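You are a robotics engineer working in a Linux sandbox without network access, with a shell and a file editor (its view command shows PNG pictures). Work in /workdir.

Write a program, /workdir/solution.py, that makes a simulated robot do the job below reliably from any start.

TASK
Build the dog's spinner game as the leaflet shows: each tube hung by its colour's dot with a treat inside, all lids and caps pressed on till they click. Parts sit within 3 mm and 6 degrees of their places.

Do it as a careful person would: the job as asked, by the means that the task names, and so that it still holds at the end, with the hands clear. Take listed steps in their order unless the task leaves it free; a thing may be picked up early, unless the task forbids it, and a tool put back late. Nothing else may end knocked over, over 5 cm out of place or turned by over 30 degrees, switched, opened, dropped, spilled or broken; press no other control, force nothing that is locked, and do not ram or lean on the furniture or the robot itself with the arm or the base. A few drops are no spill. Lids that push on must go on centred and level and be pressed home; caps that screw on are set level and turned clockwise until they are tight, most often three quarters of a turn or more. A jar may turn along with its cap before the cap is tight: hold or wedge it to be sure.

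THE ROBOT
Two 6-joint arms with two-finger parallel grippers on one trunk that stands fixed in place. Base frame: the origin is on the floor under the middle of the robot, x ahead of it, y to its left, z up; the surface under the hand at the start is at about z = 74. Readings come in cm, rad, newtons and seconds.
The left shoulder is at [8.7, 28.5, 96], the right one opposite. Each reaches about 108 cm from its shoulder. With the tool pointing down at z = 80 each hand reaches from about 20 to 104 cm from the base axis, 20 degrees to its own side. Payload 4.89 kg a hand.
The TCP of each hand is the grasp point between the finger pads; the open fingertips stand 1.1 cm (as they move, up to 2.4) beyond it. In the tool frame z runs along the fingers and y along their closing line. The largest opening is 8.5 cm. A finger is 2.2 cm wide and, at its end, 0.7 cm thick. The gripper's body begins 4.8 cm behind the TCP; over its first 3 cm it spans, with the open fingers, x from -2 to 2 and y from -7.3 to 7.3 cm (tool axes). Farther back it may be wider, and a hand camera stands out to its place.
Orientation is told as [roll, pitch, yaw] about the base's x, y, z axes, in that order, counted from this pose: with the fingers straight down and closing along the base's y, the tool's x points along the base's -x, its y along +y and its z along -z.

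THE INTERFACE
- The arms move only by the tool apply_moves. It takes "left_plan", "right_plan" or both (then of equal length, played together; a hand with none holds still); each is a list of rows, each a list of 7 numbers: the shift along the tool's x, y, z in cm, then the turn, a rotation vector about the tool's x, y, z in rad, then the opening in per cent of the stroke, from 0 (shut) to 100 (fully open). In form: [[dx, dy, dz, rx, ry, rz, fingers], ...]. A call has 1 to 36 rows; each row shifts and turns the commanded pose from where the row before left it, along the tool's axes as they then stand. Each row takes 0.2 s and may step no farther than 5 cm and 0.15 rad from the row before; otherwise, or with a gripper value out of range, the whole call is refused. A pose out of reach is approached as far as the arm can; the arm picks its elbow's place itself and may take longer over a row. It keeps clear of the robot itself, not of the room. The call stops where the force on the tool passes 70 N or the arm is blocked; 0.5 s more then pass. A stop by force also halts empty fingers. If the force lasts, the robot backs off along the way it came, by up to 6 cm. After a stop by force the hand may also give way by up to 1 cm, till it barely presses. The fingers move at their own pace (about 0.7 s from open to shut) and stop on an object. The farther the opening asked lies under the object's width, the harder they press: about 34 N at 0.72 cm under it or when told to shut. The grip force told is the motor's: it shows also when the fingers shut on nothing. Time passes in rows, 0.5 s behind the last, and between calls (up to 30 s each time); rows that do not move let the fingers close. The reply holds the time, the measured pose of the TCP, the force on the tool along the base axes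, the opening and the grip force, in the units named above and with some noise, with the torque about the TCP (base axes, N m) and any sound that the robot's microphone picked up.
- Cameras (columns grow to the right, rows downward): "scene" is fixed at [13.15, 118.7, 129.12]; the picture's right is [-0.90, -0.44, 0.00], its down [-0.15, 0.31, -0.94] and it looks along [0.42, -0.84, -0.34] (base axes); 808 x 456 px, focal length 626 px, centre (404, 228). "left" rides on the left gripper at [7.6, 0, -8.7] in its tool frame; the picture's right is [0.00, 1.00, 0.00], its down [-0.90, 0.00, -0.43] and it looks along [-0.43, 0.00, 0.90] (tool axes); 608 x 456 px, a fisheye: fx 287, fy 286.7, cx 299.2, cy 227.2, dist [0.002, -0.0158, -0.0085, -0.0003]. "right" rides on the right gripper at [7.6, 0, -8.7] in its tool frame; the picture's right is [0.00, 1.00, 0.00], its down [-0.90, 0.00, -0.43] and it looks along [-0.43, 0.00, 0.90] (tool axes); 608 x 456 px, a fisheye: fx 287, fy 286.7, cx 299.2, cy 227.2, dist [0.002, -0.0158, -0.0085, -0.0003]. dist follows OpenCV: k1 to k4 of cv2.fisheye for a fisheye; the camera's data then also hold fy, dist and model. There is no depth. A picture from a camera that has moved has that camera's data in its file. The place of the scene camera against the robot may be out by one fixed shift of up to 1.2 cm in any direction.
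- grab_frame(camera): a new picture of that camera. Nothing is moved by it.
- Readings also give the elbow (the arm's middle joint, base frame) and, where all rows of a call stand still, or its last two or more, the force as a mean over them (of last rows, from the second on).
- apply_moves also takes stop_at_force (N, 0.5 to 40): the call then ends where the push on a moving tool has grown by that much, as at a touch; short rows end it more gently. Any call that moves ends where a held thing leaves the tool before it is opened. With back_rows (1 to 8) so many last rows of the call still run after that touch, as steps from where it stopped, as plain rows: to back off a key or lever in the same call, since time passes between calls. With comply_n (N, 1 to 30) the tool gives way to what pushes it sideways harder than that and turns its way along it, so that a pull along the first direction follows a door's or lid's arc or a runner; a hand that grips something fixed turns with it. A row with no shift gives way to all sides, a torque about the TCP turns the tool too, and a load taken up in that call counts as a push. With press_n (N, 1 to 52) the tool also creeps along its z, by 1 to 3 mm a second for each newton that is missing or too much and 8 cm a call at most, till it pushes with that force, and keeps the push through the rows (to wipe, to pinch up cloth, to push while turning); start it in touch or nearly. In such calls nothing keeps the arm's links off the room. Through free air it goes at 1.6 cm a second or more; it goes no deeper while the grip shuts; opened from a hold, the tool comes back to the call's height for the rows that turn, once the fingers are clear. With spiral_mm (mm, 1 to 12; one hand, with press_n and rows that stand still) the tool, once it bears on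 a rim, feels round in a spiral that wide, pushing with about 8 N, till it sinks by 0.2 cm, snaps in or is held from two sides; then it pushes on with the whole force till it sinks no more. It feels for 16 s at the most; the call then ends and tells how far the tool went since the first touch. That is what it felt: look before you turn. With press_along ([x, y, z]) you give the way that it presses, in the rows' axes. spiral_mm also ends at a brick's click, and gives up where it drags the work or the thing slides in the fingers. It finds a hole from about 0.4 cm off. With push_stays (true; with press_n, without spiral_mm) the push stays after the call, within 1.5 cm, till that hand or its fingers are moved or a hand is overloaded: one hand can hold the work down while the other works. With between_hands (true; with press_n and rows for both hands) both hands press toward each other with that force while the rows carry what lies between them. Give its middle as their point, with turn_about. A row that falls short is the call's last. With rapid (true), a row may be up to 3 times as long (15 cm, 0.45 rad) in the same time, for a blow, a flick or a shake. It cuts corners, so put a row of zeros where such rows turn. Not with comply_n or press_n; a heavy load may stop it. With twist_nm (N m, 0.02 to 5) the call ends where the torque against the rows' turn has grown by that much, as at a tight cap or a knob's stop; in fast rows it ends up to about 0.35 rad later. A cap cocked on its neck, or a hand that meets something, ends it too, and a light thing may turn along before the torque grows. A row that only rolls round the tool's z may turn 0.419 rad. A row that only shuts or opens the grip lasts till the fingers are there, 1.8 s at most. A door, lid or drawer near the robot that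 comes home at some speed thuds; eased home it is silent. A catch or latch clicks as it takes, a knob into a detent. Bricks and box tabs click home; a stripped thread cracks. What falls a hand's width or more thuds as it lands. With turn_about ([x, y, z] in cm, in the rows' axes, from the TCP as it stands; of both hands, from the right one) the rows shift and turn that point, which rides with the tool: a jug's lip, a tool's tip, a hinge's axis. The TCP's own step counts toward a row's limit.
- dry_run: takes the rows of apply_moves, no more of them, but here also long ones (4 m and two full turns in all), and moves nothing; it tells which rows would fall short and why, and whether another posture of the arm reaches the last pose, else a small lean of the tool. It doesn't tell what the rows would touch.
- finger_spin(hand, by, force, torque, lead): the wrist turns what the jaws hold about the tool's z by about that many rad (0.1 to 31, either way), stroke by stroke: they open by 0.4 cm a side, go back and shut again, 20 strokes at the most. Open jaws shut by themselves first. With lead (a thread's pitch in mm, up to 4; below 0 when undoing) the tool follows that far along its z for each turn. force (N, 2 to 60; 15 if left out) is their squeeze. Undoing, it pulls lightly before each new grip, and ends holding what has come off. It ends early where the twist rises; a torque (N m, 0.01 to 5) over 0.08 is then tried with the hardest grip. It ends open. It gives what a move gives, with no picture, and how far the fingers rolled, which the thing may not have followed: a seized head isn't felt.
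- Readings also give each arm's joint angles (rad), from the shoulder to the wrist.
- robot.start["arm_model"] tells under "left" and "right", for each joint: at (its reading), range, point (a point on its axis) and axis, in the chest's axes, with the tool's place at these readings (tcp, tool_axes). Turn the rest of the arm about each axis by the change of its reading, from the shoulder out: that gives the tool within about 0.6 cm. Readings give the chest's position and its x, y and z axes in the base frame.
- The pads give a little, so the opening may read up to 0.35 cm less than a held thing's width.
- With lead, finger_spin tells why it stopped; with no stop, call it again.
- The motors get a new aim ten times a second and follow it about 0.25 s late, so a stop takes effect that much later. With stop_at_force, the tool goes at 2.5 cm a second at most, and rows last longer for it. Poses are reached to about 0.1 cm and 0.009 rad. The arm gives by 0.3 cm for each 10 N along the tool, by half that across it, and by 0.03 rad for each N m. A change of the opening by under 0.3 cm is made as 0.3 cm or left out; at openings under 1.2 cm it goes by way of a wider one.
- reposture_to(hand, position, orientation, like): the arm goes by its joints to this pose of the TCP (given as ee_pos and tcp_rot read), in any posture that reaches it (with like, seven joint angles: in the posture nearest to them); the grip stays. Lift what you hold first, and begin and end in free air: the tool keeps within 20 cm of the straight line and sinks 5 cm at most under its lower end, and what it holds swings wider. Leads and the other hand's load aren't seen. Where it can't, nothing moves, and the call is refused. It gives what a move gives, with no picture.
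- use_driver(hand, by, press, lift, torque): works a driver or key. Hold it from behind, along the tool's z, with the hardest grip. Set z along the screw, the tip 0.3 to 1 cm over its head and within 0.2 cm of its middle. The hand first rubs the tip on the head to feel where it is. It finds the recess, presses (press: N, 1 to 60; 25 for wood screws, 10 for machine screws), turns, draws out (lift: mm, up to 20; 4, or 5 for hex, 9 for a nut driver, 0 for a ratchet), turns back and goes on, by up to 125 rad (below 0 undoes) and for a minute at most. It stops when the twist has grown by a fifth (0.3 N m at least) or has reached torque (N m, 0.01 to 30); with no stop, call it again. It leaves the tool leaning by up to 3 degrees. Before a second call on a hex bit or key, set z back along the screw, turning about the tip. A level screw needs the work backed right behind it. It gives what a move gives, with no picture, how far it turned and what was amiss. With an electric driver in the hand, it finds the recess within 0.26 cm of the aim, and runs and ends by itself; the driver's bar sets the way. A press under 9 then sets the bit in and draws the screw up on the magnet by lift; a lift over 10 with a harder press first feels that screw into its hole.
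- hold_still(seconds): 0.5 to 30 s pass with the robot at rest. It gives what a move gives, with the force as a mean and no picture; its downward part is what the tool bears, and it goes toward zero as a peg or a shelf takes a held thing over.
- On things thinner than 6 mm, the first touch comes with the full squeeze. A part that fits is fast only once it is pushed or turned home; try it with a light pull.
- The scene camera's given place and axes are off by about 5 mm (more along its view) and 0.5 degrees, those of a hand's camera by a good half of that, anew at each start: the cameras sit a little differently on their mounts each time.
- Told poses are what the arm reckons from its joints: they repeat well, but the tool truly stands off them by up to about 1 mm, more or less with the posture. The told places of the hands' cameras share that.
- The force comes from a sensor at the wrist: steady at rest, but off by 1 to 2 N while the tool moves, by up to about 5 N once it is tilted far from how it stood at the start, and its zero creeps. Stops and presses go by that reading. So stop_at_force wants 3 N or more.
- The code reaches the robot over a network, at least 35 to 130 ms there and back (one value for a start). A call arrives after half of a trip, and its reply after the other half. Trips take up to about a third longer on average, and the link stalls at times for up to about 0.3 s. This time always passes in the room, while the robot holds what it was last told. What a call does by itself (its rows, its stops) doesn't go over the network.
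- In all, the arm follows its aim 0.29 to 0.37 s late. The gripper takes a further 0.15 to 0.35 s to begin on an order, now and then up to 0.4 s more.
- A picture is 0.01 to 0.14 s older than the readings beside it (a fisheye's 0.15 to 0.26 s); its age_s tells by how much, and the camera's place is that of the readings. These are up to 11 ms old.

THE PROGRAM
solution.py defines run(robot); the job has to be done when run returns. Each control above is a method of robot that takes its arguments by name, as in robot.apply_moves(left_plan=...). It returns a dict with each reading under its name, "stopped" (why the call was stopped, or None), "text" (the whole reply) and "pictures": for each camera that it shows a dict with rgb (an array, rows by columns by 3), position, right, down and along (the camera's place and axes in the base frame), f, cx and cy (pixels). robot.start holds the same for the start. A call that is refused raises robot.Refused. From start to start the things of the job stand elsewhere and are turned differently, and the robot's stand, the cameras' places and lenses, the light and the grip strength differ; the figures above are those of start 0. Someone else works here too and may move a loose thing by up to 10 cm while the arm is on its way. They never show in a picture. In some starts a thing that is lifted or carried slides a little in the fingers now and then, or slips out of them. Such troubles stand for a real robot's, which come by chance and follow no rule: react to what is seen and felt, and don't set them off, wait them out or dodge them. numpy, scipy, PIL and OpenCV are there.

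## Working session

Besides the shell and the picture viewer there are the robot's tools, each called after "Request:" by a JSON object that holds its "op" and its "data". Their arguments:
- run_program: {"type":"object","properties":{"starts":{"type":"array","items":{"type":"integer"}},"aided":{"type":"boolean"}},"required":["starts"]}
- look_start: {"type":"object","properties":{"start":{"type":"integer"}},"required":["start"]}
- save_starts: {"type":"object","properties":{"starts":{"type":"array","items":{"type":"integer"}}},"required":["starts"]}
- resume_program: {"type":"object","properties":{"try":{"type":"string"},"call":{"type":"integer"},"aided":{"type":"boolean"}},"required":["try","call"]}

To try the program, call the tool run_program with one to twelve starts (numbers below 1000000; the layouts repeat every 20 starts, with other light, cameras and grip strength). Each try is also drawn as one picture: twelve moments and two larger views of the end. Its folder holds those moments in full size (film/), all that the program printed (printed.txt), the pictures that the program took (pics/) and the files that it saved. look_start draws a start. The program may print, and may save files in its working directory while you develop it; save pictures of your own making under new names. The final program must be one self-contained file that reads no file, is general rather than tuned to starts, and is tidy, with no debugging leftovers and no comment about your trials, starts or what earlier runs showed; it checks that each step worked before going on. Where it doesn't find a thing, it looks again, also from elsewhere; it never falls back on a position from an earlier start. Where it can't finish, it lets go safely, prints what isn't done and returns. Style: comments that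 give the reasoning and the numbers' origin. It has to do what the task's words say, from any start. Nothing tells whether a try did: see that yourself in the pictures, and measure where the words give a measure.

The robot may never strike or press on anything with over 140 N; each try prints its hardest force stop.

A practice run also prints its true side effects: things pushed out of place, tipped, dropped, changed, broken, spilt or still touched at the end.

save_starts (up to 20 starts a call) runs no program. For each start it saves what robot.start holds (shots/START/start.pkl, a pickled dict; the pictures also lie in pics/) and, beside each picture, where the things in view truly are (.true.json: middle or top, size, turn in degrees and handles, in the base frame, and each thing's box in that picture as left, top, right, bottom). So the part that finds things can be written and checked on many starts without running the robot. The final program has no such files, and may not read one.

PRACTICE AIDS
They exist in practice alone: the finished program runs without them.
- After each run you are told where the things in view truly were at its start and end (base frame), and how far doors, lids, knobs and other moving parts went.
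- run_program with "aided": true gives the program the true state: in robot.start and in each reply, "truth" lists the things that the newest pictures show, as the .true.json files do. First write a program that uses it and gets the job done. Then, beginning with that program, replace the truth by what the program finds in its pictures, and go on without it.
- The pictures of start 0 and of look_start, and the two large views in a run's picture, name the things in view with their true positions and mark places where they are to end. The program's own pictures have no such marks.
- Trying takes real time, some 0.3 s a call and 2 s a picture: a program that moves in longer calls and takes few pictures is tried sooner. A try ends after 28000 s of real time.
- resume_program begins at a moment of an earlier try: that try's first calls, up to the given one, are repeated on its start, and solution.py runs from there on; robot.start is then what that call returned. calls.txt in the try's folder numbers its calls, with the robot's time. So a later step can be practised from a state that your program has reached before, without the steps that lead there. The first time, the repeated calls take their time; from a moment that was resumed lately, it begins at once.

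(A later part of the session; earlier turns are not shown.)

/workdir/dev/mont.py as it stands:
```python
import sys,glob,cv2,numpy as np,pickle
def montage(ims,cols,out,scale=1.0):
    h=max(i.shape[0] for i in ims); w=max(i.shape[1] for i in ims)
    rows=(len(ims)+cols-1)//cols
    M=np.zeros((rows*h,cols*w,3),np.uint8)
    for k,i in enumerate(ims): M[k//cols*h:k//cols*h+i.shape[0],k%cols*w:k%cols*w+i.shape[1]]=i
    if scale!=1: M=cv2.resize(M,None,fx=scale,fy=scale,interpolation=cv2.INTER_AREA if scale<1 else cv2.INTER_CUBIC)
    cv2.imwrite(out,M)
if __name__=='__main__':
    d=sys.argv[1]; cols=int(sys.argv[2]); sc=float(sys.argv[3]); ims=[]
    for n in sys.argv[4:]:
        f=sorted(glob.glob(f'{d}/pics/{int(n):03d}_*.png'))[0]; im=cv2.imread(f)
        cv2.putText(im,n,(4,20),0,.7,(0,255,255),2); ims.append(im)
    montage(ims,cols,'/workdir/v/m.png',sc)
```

```bash
cd /workdir/runs && awk '/PICK tube/{f=1} f' 010_start20/trace.txt | awk '/INSTALL/{g=1} /PICK/{g=0} g' | grep -v "board\|load" | cut -c1-132 | awk '/INSTALL cap/{n++} n<2' | awk '/INSTALL/{k=($4==0)} k || /TOUCH|snap|INSTALL/'
```

```text
[137] INSTALL tube 0
[140]    measure tube 0.66 at [73.49 13.07 92.12] tilt 0.1 | err [0.09 0.07 0.02] tt 0 yaw -0.0
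[140]    measure post nan at [73.79 17.02 80.65] tilt 0.8 | err [0.19 0.02 0.05] tt 0 yaw 0.9
[140]    measure post 0.7 at [73.2   9.29 80.6 ] tilt 0.9 | err [ 0.1   0.09 -0.  ] tt 0 yaw 0.0
[141]    move r z 89.71 miss [0.03 0.02 0.01] F [ 0.18  0.32 -0.1 ] op 4.2 34.5  
[142]    measure tube 0.59 at [73.45 13.13 86.5 ] tilt 0.2 | err [ 0.05  0.03 -0.  ] tt 0 yaw 0.2
[142]    measure post nan at [73.8  17.03 80.62] tilt 0.8 | err [0.2  0.03 0.02] tt 0 yaw 0.9
[142]    measure post 0.62 at [73.2   9.3  80.56] tilt 1.0 | err [ 0.1   0.1  -0.04] tt 0 yaw 0.0
[143]    move r z 86.16 miss [ 0.01 -0.   -0.45] F [-0.5  0.9  1.4] op 4.2 35.3  TOUCH
[144]    move r z 86.16 miss [0. 0. 0.] F [-0.29  0.73  0.71] op 5.21 0.0  
[151] INSTALL tube 1
[157]    move r z 86.27 miss [-0.02  0.02 -0.54] F [-0.1  0.6  1. ] op 4.2 34.6  TOUCH
[165] INSTALL tube 2
[171]    move r z 86.16 miss [ 0.02 -0.02 -0.5 ] F [-0.8  0.3  1.4] op 4.2 34.2  TOUCH
[180] INSTALL treat 0
[183]    measure treat 1.0 at [73.4  13.06 93.06] tilt 0.3 | err [ 0.2   0.16 -0.04] tt 1
[183]    measure tube 0.84 at [73.47 13.16 83.08] tilt 0.3 | err [0.07 0.16 0.08] tt 0 yaw 0.2
[184]    move l z 91.47 miss [ 0.03 -0.02 -0.07] F [0.15 0.01 0.06] op 2.12 4.6  
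[185]    measure treat 0.91 at [73.48 13.12 89.69] tilt 0.3 | err [ 0.18  0.12 -0.01] tt 1
[186]    move l z 90.44 miss [ 0.07 -0.01 -0.06] F [ 0.52 -0.26  0.22] op 2.12 4.2  
[187]    move l z 90.45 miss [ 0.07 -0.01 -0.07] F [ 0.45 -0.23  0.45] op 3.23 0.1 thud 
[194] INSTALL treat 1
[209] INSTALL treat 2
[224] INSTALL lid 0
[227]    measure lid 0.63 at [73.67 15.1  92.66] tilt 0.3 | err [0.07 0.1  0.16] tt 0
[227]    measure tube 0.88 at [73.46 13.19 83.02] tilt 0.9 | err [0.06 0.19 0.02] tt 1 yaw 0.0
[228]    move l z 90.97 miss [-0.02  0.08 -0.03] F [ 0.62 -0.37 -0.38] op 4.87 34.0  
[229]    measure lid 0.63 at [73.32 13.24 89.35] tilt 0.3 | err [0.02 0.04 0.15] tt 0
[230]    move l z 89.88 miss [-0.01 -0.01 -1.43] F [ 0.   0.2 -0.4] op 4.87 34.7  TOUCH
[233]    measure lid 0.64 at [73.43 15.24 92.62] tilt 0.6 | err [0.03 0.04 0.12] tt 2
[233]    measure tube 0.89 at [73.32 13.23 83.  ] tilt 2.1 | err [0.02 0.13 0.  ] tt 2 yaw 0.1
[234]    move l z 91.03 miss [-0.06  0.09 -0.05] F [0.48 0.04 0.49] op 4.87 34.3  
[235]    measure lid 0.64 at [73.38 13.31 89.36] tilt 0.9 | err [-0.02  0.11  0.16] tt 2
[236]    move l z 89.22 miss [-0.02  0.04 -0.74] F [ 0.3 -0.3  1.7] op 4.87 34.6  TOUCH
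[237]    move l z 89.19 miss [ 0.01 -0.03 -0.37] F [-0.34  0.17  8.04] op 4.87 34.7  
[238]    move l z 89.17 miss [-0.   -0.05 -0.75] F [-0.91  0.15 14.01] op 4.87 35.0  
[239]    move l z 89.03 miss [ 0.04 -0.04 -1.01] F [-0.41  0.38 19.88] op 4.87 34.9 snap 
[241]    move l z 89.06 miss [-0.   -0.01  0.03] F [ 0.88 -0.48  0.08] op 5.88 0.0  
[249] INSTALL lid 1
[255]    move l z 89.28 miss [ 0.03  0.   -0.71] F [0.  0.  2.5] op 4.91 34.8 thud, thud, thud, thud TOUCH
[258]    move l z 89.12 miss [ 0.02 -0.05 -1.04] F [-1.28 -0.1  19.24] op 4.91 34.7 snap 
[267] INSTALL lid 2
[273]    move l z 89.16 miss [ 0.05 -0.   -0.73] F [ 0.3 -0.6  1. ] op 4.77 34.4  TOUCH
[277]    move l z 88.99 miss [ 0.05 -0.11 -1.43] F [-2.02  0.66 25.53] op 4.77 34.5 snap 
[286] INSTALL cap 0
[289]    measure cap 0.89 at [73.92 17.21 93.4 ] tilt 0.5 | err [0.02 0.11 0.1 ] tt 0 yaw -0.1
[289]    measure post 0.7 at [73.76 17.2  80.66] tilt 0.8 | err [0.06 0.1  0.06] tt 0 yaw -0.5
[290]    move l z 89.75 miss [ 0.05 -0.04 -0.09] F [ 0.56 -0.6   0.07] op 4.87 34.7  
[291]    measure cap 0.85 at [73.75 17.13 88.21] tilt 0.5 | err [0.05 0.13 0.11] tt 0 yaw -0.0
[292]    move l z 87.84 miss [ 0.04 -0.02 -0.68] F [ 0.2 -0.5  2.1] op 4.87 34.9  TOUCH
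[293]    move l z 87.82 miss [ 0.01 -0.03 -0.38] F [-0.63 -0.54  8.34] op 4.87 34.9  
[294]    move l z 87.81 miss [-0.02 -0.04 -0.77] F [-0.88 -0.37 15.65] op 4.87 34.7  
[295]    move l z 87.8 miss [-0.04 -0.06 -1.16] F [-2.29 -0.2  23.52] op 4.87 34.4  
[296]    move l z 87.69 miss [ 0.02  0.01 -1.45] F [-2.82  1.25 28.33] op 4.87 34.9 snap 
[298]    move l z 87.81 miss [-0.03 -0.01 -0.03] F [0.35 0.36 0.08] op 5.96 0.1  
```

```bash
cd /workdir && sed -n '/^\[241\]/,/^\[258\]/p' runs/010_start20/trace.txt | cut -c1-140; ls runs/010_start20/pics | awk -F_ '$1>232 && $1<275' | grep png | tr '\n' ' '; python3 dev/mont.py runs/010_start20 3 .8 235 244 252 254 262 270
```

```text
[241]    move l z 89.06 miss [-0.   -0.01  0.03] F [ 0.88 -0.48  0.08] op 5.88 0.0  
[241] PICK lid left [70.39 44.77 74.04] yaw/lean [-0.  0.] w 4.9 6.9 cost 0.0
[244]    measure lid 0.6 at [70.37 44.8  74.74] tilt 0.0
[245]    move l z 76.44 miss [ 0.06 -0.08  0.03] F [ 0.84 -0.19  0.3 ] op 6.89 0.0  
[246]    measure lid 0.81 at [70.36 44.88 74.81] tilt 0.0
[247]    move l z 76.56 miss [ 0.05 -0.01 -0.02] F [ 1.06 -0.4   0.27] op 6.89 0.0  
[248]    move l z 76.57 miss [ 0.05 -0.02 -0.03] F [ 1.09 -0.46  0.32] op 4.91 34.6  
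[249]    measure lid 0.91 at [70.34 44.97 74.87] tilt 0.1
[249]    load [-0.02  0.11  1.69] [-0.11 -0.04]
[249] INSTALL lid 1
[252]    measure lid 0.55 at [72.98  7.58 93.11] tilt 0.2
[252]    load [-0.04  0.01  1.68] [ 0.02 -0.04]
[252]    board 1.0 at [72.89  5.47 75.4 ] tilt 0.4 | err [0.09 0.07 0.1 ] tt 0 yaw -0.1
[252]    measure tube 0.81 at [72.91  5.51 83.06] tilt 1.7 | err [0.01 0.11 0.06] tt 2 yaw 1.2
[253]    move l z 91.12 miss [ 0.    0.03 -0.08] F [0.48 0.3  0.13] op 4.91 35.3  
[254]    measure lid 0.6 at [72.78  5.53 89.41] tilt 0.1
[254]    load [-0.04 -0.01  1.71] [ 0.06 -0.05]
[254]    board 0.99 at [72.92  5.48 75.4 ] tilt 0.4 | err [0.12 0.08 0.1 ] tt 0 yaw -0.1
[255]    move l z 89.28 miss [ 0.03  0.   -0.71] F [0.  0.  2.5] op 4.91 34.8 thud, thud, thud, thud TOUCH
[256]    move l z 89.25 miss [ 0.02 -0.03 -0.37] F [-0.65  0.28  8.22] op 4.91 34.5  
[257]    move l z 89.23 miss [ 0.   -0.02 -0.75] F [-0.41 -0.05 13.76] op 4.91 34.5  
[258]    move l z 89.12 miss [ 0.02 -0.05 -1.04] F [-1.28 -0.1  19.24] op 4.91 34.7 snap 
233_left.png 235_left.png 242_right.png 244_right.png 246_right.png 249_right.png 251_right.png 258_left.png 260_left.png 262_left.png 266_left.png 268_left.png 272_left.png 274_left.png Traceback (most recent call last):
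  File "/workdir/dev/mont.py", line 12, in <module>
    f=sorted(glob.glob(f'{d}/pics/{int(n):03d}_*.png'))[0]; im=cv2.imread(f)
      ~~~~~~~~~~~~~~~~~~~~~~~~~~~~~~~~~~~~~~~~~~~~~~~~~^^^
IndexError: list index out of range
```

View /workdir/v/m.png

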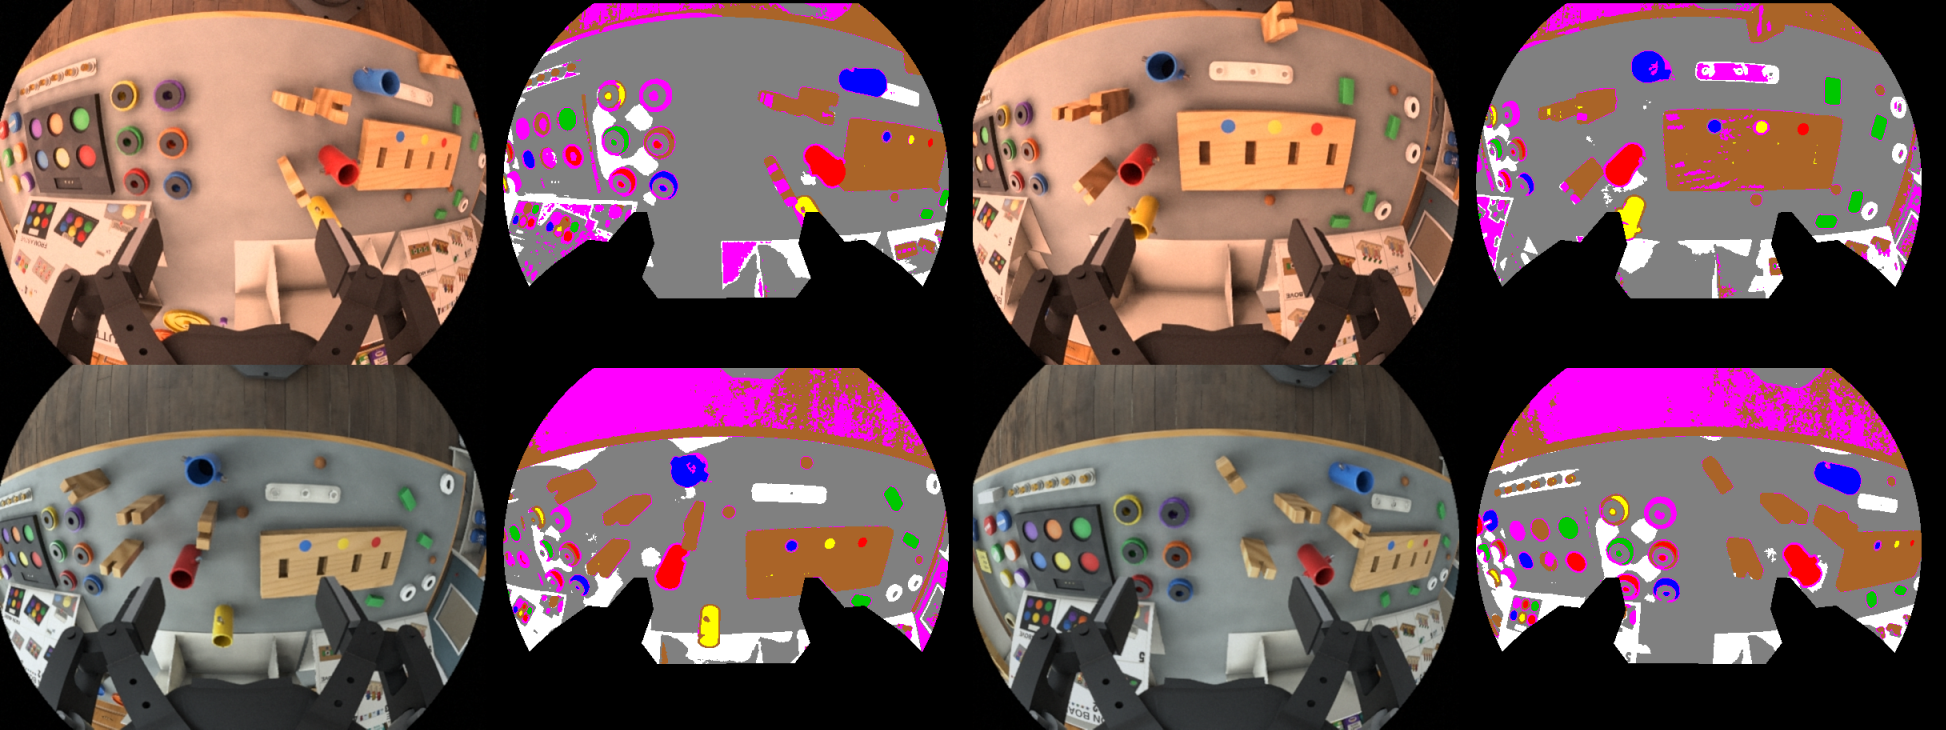

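```bash
cd /workdir && ls && wc -l src/*.py dev/*.py
```

```text
dev
pics
runs
shots
solution.py
src
start0
tool_mont.py
v
  246 src/a_geometry.py
  179 src/b_vision.py
  167 src/c_finding.py
  156 src/d_arm.py
   77 src/e_plan.py
  529 src/f_job.py
    4 dev/build.py
   35 dev/col.py
   63 dev/debug.py
   37 dev/explib.py
   27 dev/load.py
   26 dev/m1.py
   33 dev/m2.py
   14 dev/mont.py
   18 dev/t1.py
   23 dev/t2.py
   23 dev/t3.py
   18 dev/t4.py
   31 dev/t5.py
    7 dev/t6.py
    8 dev/t7.py
   29 dev/t8.py
   11 dev/top.py
   22 dev/truth.py
   55 dev/v0.py
 1838 total
```

```bash
cd /workdir && cat src/a_geometry.py src/b_vision.py
```

```text
"""Builds the dog's spinner game in the leaflet's order: posts, tubes, treats, lids, caps.

Lengths are in cm, forces in N and angles in rad unless a name says otherwise. A pose is a
4 x 4 matrix. Every part is found with the hand cameras by fitting the edges of its model to
the pictures, and is measured anew by the arm that handles it just before it is touched.
"""
import functools
import itertools
from dataclasses import dataclass

import cv2
import numpy as np
from scipy import ndimage
from scipy.spatial import ConvexHull
from scipy.spatial.transform import Rotation

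# ---------------------------------------------------------------------------- poses

DOWN = np.diag([-1.0, 1.0, -1.0])  # the tool's axes at roll = pitch = yaw = 0
DEG = np.pi / 180


def pose(shift=(0, 0, 0), turn=(0, 0, 0)):
    """The pose with this origin and this rotation vector."""
    T = np.eye(4)
    T[:3, :3] = Rotation.from_rotvec(turn).as_matrix()
    T[:3, 3] = shift
    return T


def level(shift, yaw):
    return pose(shift, (0, 0, yaw))


def tool_pose(at, yaw, lean=0.0):
    """The hand turned by yaw, then leant about its closing line; lean > 0 lowers the camera."""
    T = level(at, yaw) @ pose(turn=(0, -lean, 0))
    T[:3, :3] = T[:3, :3] @ DOWN
    return T


def yaw_and_lean(T):
    """The inverse of tool_pose, for a closing line that is about level."""
    yaw = np.arctan2(-T[0, 1], T[1, 1])
    return yaw, np.arctan2(T[0, 2] * np.cos(yaw) + T[1, 2] * np.sin(yaw), -T[2, 2])


def inverse(T):
    return np.linalg.inv(T)


def carry(T, points):
    return np.asarray(points, float) @ T[:3, :3].T + T[:3, 3]


def raised(T, height):
    return pose((0, 0, height)) @ T


def wrap(angle):
    return (angle + np.pi) % (2 * np.pi) - np.pi


def unit(v):
    return v / (np.linalg.norm(v, axis=-1, keepdims=True) + 1e-12)


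def angle_between(a, b):
    return np.arccos(np.clip(a @ b, -1, 1))


def grid(*axes):
    """All combinations of the axes' values, one in each row."""
    return np.stack(np.meshgrid(*axes, indexing='ij'), -1).reshape(-1, len(axes))


# ---------------------------------------------------------------------------- shapes


def box(x, y, z):
    return grid(x, y, z).astype(float)


def circle(radius, z, count=48):
    a = np.arange(count) * 2 * np.pi / count
    return np.stack([radius * np.cos(a), radius * np.sin(a), z + 0 * a], -1)


def lathe(*profile, count=48):
    """The corners of a round solid from its (radius, z) outline."""
    return np.vstack([circle(radius, z, count) for radius, z in profile])


def rectangle(half_x, half_y, z):
    return np.array([[-half_x, -half_y, z], [half_x, -half_y, z], [half_x, half_y, z], [-half_x, half_y, z]])


class Solid:
    """A convex body, given by its corners."""

    def __init__(self, corners):
        self.corners = np.asarray(corners, float)
        self.hull = ConvexHull(self.corners)
        self.planes = np.unique(self.hull.equations.round(6), axis=0)

    def distance(self, points):
        """How far points lie outside the farthest face; below 0 inside."""
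        return (points @ self.planes[:, :3].T + self.planes[:, 3]).max(-1)

    def hides(self, points, eye, margin):
        """Whether the solid, grown by margin, cuts the line from each point to the eye."""
        start = points @ self.planes[:, :3].T + self.planes[:, 3] - margin
        end = self.planes[:, :3] @ eye + self.planes[:, 3] - margin
        crossing = start / (start - end + 1e-12)
        enters = np.where(start > 0, np.where(end > 0, 1, crossing), 0).max(1)
        leaves = np.where((start <= 0) & (end > 0), crossing, 1).min(1)
        return enters < leaves

    def edges(self):
        """Each edge's two ends and the normals of its two faces."""
        normals = self.hull.equations[:, :3]
        for face, others in enumerate(self.hull.neighbors):
            for k, other in enumerate(others):
                if other > face and normals[face] @ normals[other] < 0.99999:
                    a, b = self.corners[np.delete(self.hull.simplices[face], k)]
                    yield a, b, normals[face], normals[other]


def along(a, b, spacing):
    count = max(1, round(np.linalg.norm(b - a) / spacing))
    return a + ((np.arange(count) + 0.5) / count)[:, None] * (b - a)


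class Shape:
    """A union of solids, with marks: closed outlines (hole rims, dots) on faces that look up."""

    def __init__(self, solids, marks=(), spacing=0.2):
        self.solids = [Solid(corners) for corners in solids]
        self.corners = np.vstack([solid.corners for solid in self.solids])
        self.low, self.high = self.corners.min(0), self.corners.max(0)
        self.centre = (self.low + self.high) / 2
        self.radius = np.linalg.norm(self.corners - self.centre, axis=1).max()
        rows = []
        for solid in self.solids:
            for a, b, n1, n2 in solid.edges():
                points = along(a, b, spacing)
                for other in self.solids:  # where two solids meet flush, no edge shows
                    if other is not solid:
                        points = points[other.distance(points) > 0.01]
                rows += [[p, unit(b - a), n1, n2] for p in points]
        for mark in marks:
            for a, b in zip(mark, np.roll(mark, -1, 0)):
                rows += [[p, unit(b - a), (0, 0, 1), (0, 0, 1)] for p in along(a, b, spacing)]
        self.points, self.tangents, self.n1, self.n2 = np.array(rows).transpose(1, 0, 2)

    def outline(self, eye):
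        """Points and tangents of the lines that show from the eye (in the shape's own axes)."""
        ray = eye - self.points
        front1, front2 = (self.n1 * ray).sum(1) > 0, (self.n2 * ray).sum(1) > 0
        bend = (self.n1 * self.n2).sum(1)
        rounded = (bend > 0.8) & (bend < 1)  # a facet of a round face shows only as a silhouette
        shown = (front1 != front2) | (front1 & ~rounded)
        tangents = np.where(rounded[:, None], unit(np.cross(self.n1 + self.n2, ray)), self.tangents)[shown]
        points = self.points[shown]
        clear = ~self.hides(points, eye, -0.03)
        return points[clear], tangents[clear]

    def hides(self, points, eye, margin):
        ray = eye - points
        nearest = np.clip(((self.centre - points) * ray).sum(1) / (ray * ray).sum(1), 0, 1)
        near = np.linalg.norm(points + nearest[:, None] * ray - self.centre, axis=1) < self.radius + 0.5
        hidden = np.zeros(len(points), bool)
        if near.any():
            hidden[near] = np.any([solid.hides(points[near], eye, margin) for solid in self.solids], 0)
        return hidden


# The game's parts, measured in close pictures. Each origin is the middle of the underside.
# The board's x runs along its slots; posts, tubes and caps are placed with their x along it.
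BOARD_TOP = 2.6
SLOT_FLOOR = 1.0
SLOT_X = (-11.7, -3.9, 3.9, 11.7)
DOT_X = (-7.8, 0.0, 7.8)
DOT_Y = -4.6
POST_TOP = 11.2
FORK_FLOOR = 9.0
TUBE_TOP = 9.2
PIN_Z, PIN_RADIUS = 6.0, 0.4
TREAT_RADIUS = 1.1
SKIRT = 1.0  # how far a lid or a cap reaches down over what it closes


def post_solids():
    """Two prongs of full length, their tips bevelled by 1.5 mm, and the web between them."""
    outline = [(0.5, 0), (2.0, 0), (2.1, 0.1), (2.1, POST_TOP - 0.15), (1.95, POST_TOP),
               (0.65, POST_TOP), (0.5, POST_TOP - 0.15)]
    prong = np.array([(x, y, z) for x in (-0.9, 0.9) for y, z in outline])
    return [prong, prong * [1, -1, 1], box((-0.9, 0.9), (-0.5, 0.5), (0, FORK_FLOOR))]


def cap_solid():
    """A box of 2.5 x 4.9 x 1.7 with its upper edges rounded by 2 mm."""
    rounding = [rectangle(1.05 + 0.2 * np.cos(a), 2.25 + 0.2 * np.cos(a), 1.5 + 0.2 * np.sin(a))
                for a in np.linspace(0, np.pi / 2, 4)]
    return np.vstack([rectangle(1.25, 2.45, 0)] + rounding)


def tube_solids():
    """The tube, and on either side a hub and a pin."""
    stubs = [lathe((radius, 1.9 * side), (radius, reach * side), count=24)[:, [2, 0, 1]] + [0, 0, PIN_Z]
             for side in (1, -1) for radius, reach in ((0.7, 2.95), (PIN_RADIUS, 3.8))]
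    return [lathe((2.1, 0), (2.1, TUBE_TOP))] + stubs


SHAPES = {
    'board': Shape([box((-16, 16), (-7, 7), (0, BOARD_TOP))],
                   [rectangle(0.93, 2.13, BOARD_TOP) + [x, 0, 0] for x in SLOT_X]
                   + [circle(1.19, BOARD_TOP, 20) + [x, DOT_Y, 0] for x in DOT_X], spacing=0.5),
    'post': Shape(post_solids()),
    'tube': Shape(tube_solids(), [circle(1.8, TUBE_TOP)]),
    'treat': Shape([lathe(*[(TREAT_RADIUS * np.sin(a), TREAT_RADIUS * (1 - np.cos(a)))
                            for a in np.linspace(0.1, np.pi - 0.1, 16)], count=32)]),
    'lid': Shape([lathe((2.45, 0), (2.45, 1.3), (2.35, 1.4))], [circle(1.2, 1.4, 36)]),
    'cap': Shape([cap_solid()]),
}

# ---------------------------------------------------------------------------- the hand

STROKE = 8.53
CAMERA = (7.6, 0, -8.7)


def fingertip(opening):
    """How far the fingertips stand beyond the TCP: each swings on a 5.75 cm link as it closes."""
    return 1.1 + np.sqrt(5.75 ** 2 - (3.7 - (STROKE - opening) / 2) ** 2) - 4.4


def hand_solids(opening):
    """The fingers' pads and links and the gripper's body, in the tool's axes."""
    tip, y = fingertip(opening), opening / 2
    pad = np.vstack([box((-1.1, 1.1), (y, y + 0.75), [tip]), box((-1.1, 1.1), (y, y + 1.35), [tip - 3.75])])
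    links = np.vstack([box((-1.95, 1.95), (y + 0.1, y + 1.5), [tip - 3.6]),
                       box((-1.4, 1.4), [y + 3.1], [tip - 5.1]),
                       box((-1.95, 1.95), (0.7, max(y + 3.1, 5.5)), [-6.5])])
    body = [box((-2, 2), (-3.75, 3.75), (-5.2, -7)), lathe((3.75, -6.8), (3.75, -14), count=16)]
    return [pad, pad * [1, -1, 1], links, links * [1, -1, 1]] + body


# ---------------------------------------------------------------------------- pictures


class View:
    """One picture of a hand camera, with where that hand and its fingers stood."""

    def __init__(self, picture, arm):
        self.arm, self.tool = arm, arm.measured()
        self.fingers = [Solid(corners) for corners in hand_solids(arm.opening())]
        self.rgb = np.asarray(picture['rgb'])
        self.focal = np.array([picture['f'], picture['fy']])
        self.centre = np.array([picture['cx'], picture['cy']])
        self.dist = picture['dist']
        axes = np.column_stack([picture['right'], picture['down'], picture['along']])
        self.told = pose(picture['position'], Rotation.from_matrix(axes).as_rotvec())

    def camera(self):
        return self.told @ pose(self.arm.mount[:3], self.arm.mount[3:])

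    def pixels(self, points):
        """OpenCV's fisheye model, for points in the camera's axes."""
        r = np.hypot(points[..., 0], points[..., 1]) + 1e-9
        theta = np.arctan2(r, points[..., 2])
        t2, k = np.minimum(theta, 1.3) ** 2, self.dist
        bent = theta * (1 + t2 * (k[0] + t2 * (k[1] + t2 * (k[2] + t2 * k[3]))))
        return points[..., :2] * (bent / r)[..., None] * self.focal + self.centre

    def project(self, points):
        return self.pixels(carry(inverse(self.camera()), points))

    def framed(self, uv):
        """Within the picture and the lens's circle, which is about one focal length in radius."""
        return ((uv[..., 1] > 3) & (uv[..., 1] < self.rgb.shape[0] - 4)
                & (np.linalg.norm((uv - self.centre) / self.focal, axis=-1) < 0.97))

    def shows(self, points, others):
        """Which points (base frame) are in the picture, behind neither a finger nor another part."""
        eye = self.camera()[:3, 3]
        shown = self.framed(self.project(points))
        to_tool = inverse(self.tool)
        for solid in self.fingers:
            shown &= ~solid.hides(carry(to_tool, points), carry(to_tool, eye), 0.05)
        for shape, T in others:
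            shown &= ~shape.hides(carry(inverse(T), points), carry(inverse(T), eye), 0.1)
        return shown

    def colours(self, uv):
        uv = np.asarray(uv, np.float32)
        return cv2.remap(self.rgb.astype(np.float32), uv[..., 0], uv[..., 1], cv2.INTER_CUBIC)


def visible_outline(shape, in_camera, view, others):
    """The pixels of the shape's outline that show, their normals, and their points on the shape."""
    points, tangents = shape.outline(inverse(in_camera)[:3, 3])
    shown = view.shows(carry(view.camera() @ in_camera, points), others)
    points, tangents = points[shown], tangents[shown]
    uv = view.pixels(carry(in_camera, points))
    return uv, unit(view.pixels(carry(in_camera, points + 0.01 * tangents)) - uv)[:, ::-1] * [1, -1], points


STEP = 0.25  # pixels between the samples across an edge


def edge_strength(view, uv, normals, reach):
    """The change of colour per pixel along each normal, every STEP from -reach to reach."""
    across = np.arange(-reach - 3, reach + 3 + STEP / 2, STEP)
    tangents = normals[:, ::-1] * [1, -1]
    line = uv[:, None] + across[:, None] * normals[:, None]
    colours = np.mean([view.colours(line + k * tangents[:, None]) for k in (-1, 0, 1)], 0)
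    slope = ndimage.gaussian_filter1d(colours, 0.7 / STEP, axis=1, order=1) / STEP
    trim = round(3 / STEP)
    return np.linalg.norm(slope, axis=-1)[:, trim:-trim]


EDGE_FLOOR = 4.0  # grey levels per pixel; the cameras' grain stays below this


def nearest_edges(strength, expected, window):
    """For each profile, the offset (pixels) of its best peak near the expected one, or NaN."""
    offsets = (np.arange(strength.shape[1]) - (strength.shape[1] - 1) / 2)[1:-1] * STEP
    left, mid, right = strength[:, :-2], strength[:, 1:-1], strength[:, 2:]
    miss = (offsets - expected[:, None]) / window
    peaks = (mid > left) & (mid >= right) & (mid > EDGE_FLOOR) & (abs(miss) < 1)
    best = (peaks * np.sqrt(mid) * np.exp(-miss ** 2)).argmax(1)
    rows = np.arange(len(best))
    a, b, c = left[rows, best], mid[rows, best], right[rows, best]
    return np.where(peaks[rows, best], offsets[best] + STEP * (a - c) / (2 * (a - 2 * b + c) - 1e-9), np.nan)


def best_offset(strength, slopes, spread):
    """The change of parameters within +-spread that lays the most model points on edges.

    Trying the whole range keeps the fit from settling on a nearby parallel edge or a shadow.
    """
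    score = ndimage.gaussian_filter1d(strength / (strength + 4 * EDGE_FLOOR), 0.6 / STEP, axis=1)
    rows, last = np.arange(len(score))[:, None], score.shape[1] - 1
    random = np.random.default_rng(0)
    leaders = np.zeros((1, len(spread)))
    for scale in (1, 0.3, 0.1):
        tries = leaders[random.integers(len(leaders), size=1500)]
        tries = np.vstack([leaders, tries + random.uniform(-scale, scale, tries.shape) * spread])
        index = np.clip(np.rint(slopes @ tries.T / STEP + last / 2), 0, last).astype(int)
        leaders = tries[np.argsort(-score[rows, index].mean(0))[:8]]
    return leaders[0]


def align(shape, views, placed, spread, others=(), stiff=1.0):
    """Fits parameters so that the shape's outline lies on the edges in the views.

    placed(parameters, view) gives the shape's pose in the view's camera axes. The parameters
    start at 0 and are sought within about +-spread. Gives them, and the share of the visible
    outline that lies on an edge in each view (NaN where too little of it shows).
    """
    spread = np.asarray(spread, float)
    d = np.zeros(len(spread))
    for search, window in ((1, 2.0), (0.3, 1.5), (0, 1.2)):
        strengths, slopes = [], []
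        for view in views:
            uv, normals, points = visible_outline(shape, placed(d, view), view, others)
            slopes.append(np.column_stack([
                ((view.pixels(carry(placed(d + 1e-4 * e, view), points)) - uv) * normals).sum(1) / 1e-4
                for e in np.eye(len(d))]))
            strengths.append((view, uv, normals))
        counts = [len(s) for s in slopes]
        slopes = np.vstack(slopes)
        if len(slopes) < 12:
            return d, np.full(len(views), np.nan)
        reach = int(min(40, search * np.linalg.norm(slopes * spread, axis=1).max())) + 3
        strength = np.vstack([edge_strength(view, uv, normals, reach) for view, uv, normals in strengths if len(uv)])
        few = slice(None, None, 1 + len(slopes) // 500)
        change = best_offset(strength[few], slopes[few], search * spread) if search else 0 * d
        found = nearest_edges(strength, slopes @ change, window)
        J, r = slopes[np.isfinite(found)], found[np.isfinite(found)]
        # Neighbouring points err alike, so each counts as if it were good to only 2 pixels.
        prior = np.diag((2.0 * stiff / spread) ** 2)
        for _ in range(6):
            weight = 1 / (1 + ((r - J @ change) / (window / 3)) ** 2)
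            change = np.linalg.solve(J.T * weight @ J + prior, J.T * weight @ r - prior @ d)
        d = d + change
    on_edge = np.split(abs(found - slopes @ change) < 0.8, np.cumsum(counts)[:-1])
    return d, np.array([hits.mean() if len(hits) >= 12 else np.nan for hits in on_edge])


def fit(shape, T, views, spread, others=(), about=None, stiff=1.0):
    """The pose near T that fits the views, and the mean share of its outline that was found.

    spread is how far it may be off: three shifts and three turns in the axes of the pose
    `about` (the shape's own if left out); 0 holds that one fixed.
    """
    about = T if about is None else about
    free = np.flatnonzero(spread)
    rest = inverse(about) @ T

    def moved(d):
        change = np.zeros(6)
        change[free] = d
        return about @ pose(change[:3], change[3:]) @ rest

    to_camera = {view: inverse(view.camera()) for view in views}
    d, support = align(shape, views, lambda d, view: to_camera[view] @ moved(d), np.array(spread)[free], others, stiff)
    return moved(d), np.nanmean(support) if np.isfinite(support).any() else np.nan


def calibrate(arm, views, T, others):
    """Finds how the arm's camera sits on its mount from views of the board; gives the board's pose."""
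    def moved(d):
        return T @ level(d[:3], d[3])

    def placed(d, view):
        mount = arm.mount + d[4:]
        return inverse(view.told @ pose(mount[:3], mount[3:])) @ moved(d)

    # The cameras' told places are off by about 3 mm (more along the view) and 0.3 degrees.
    spread = [0.3, 0.3, 0.15, 0.015, 0.3, 0.3, 0.5, 0.008, 0.008, 0.008]
    d, support = align(SHAPES['board'], views, placed, spread, others)
    arm.mount = arm.mount + d[4:]
    return moved(d), np.nanmean(support)
```

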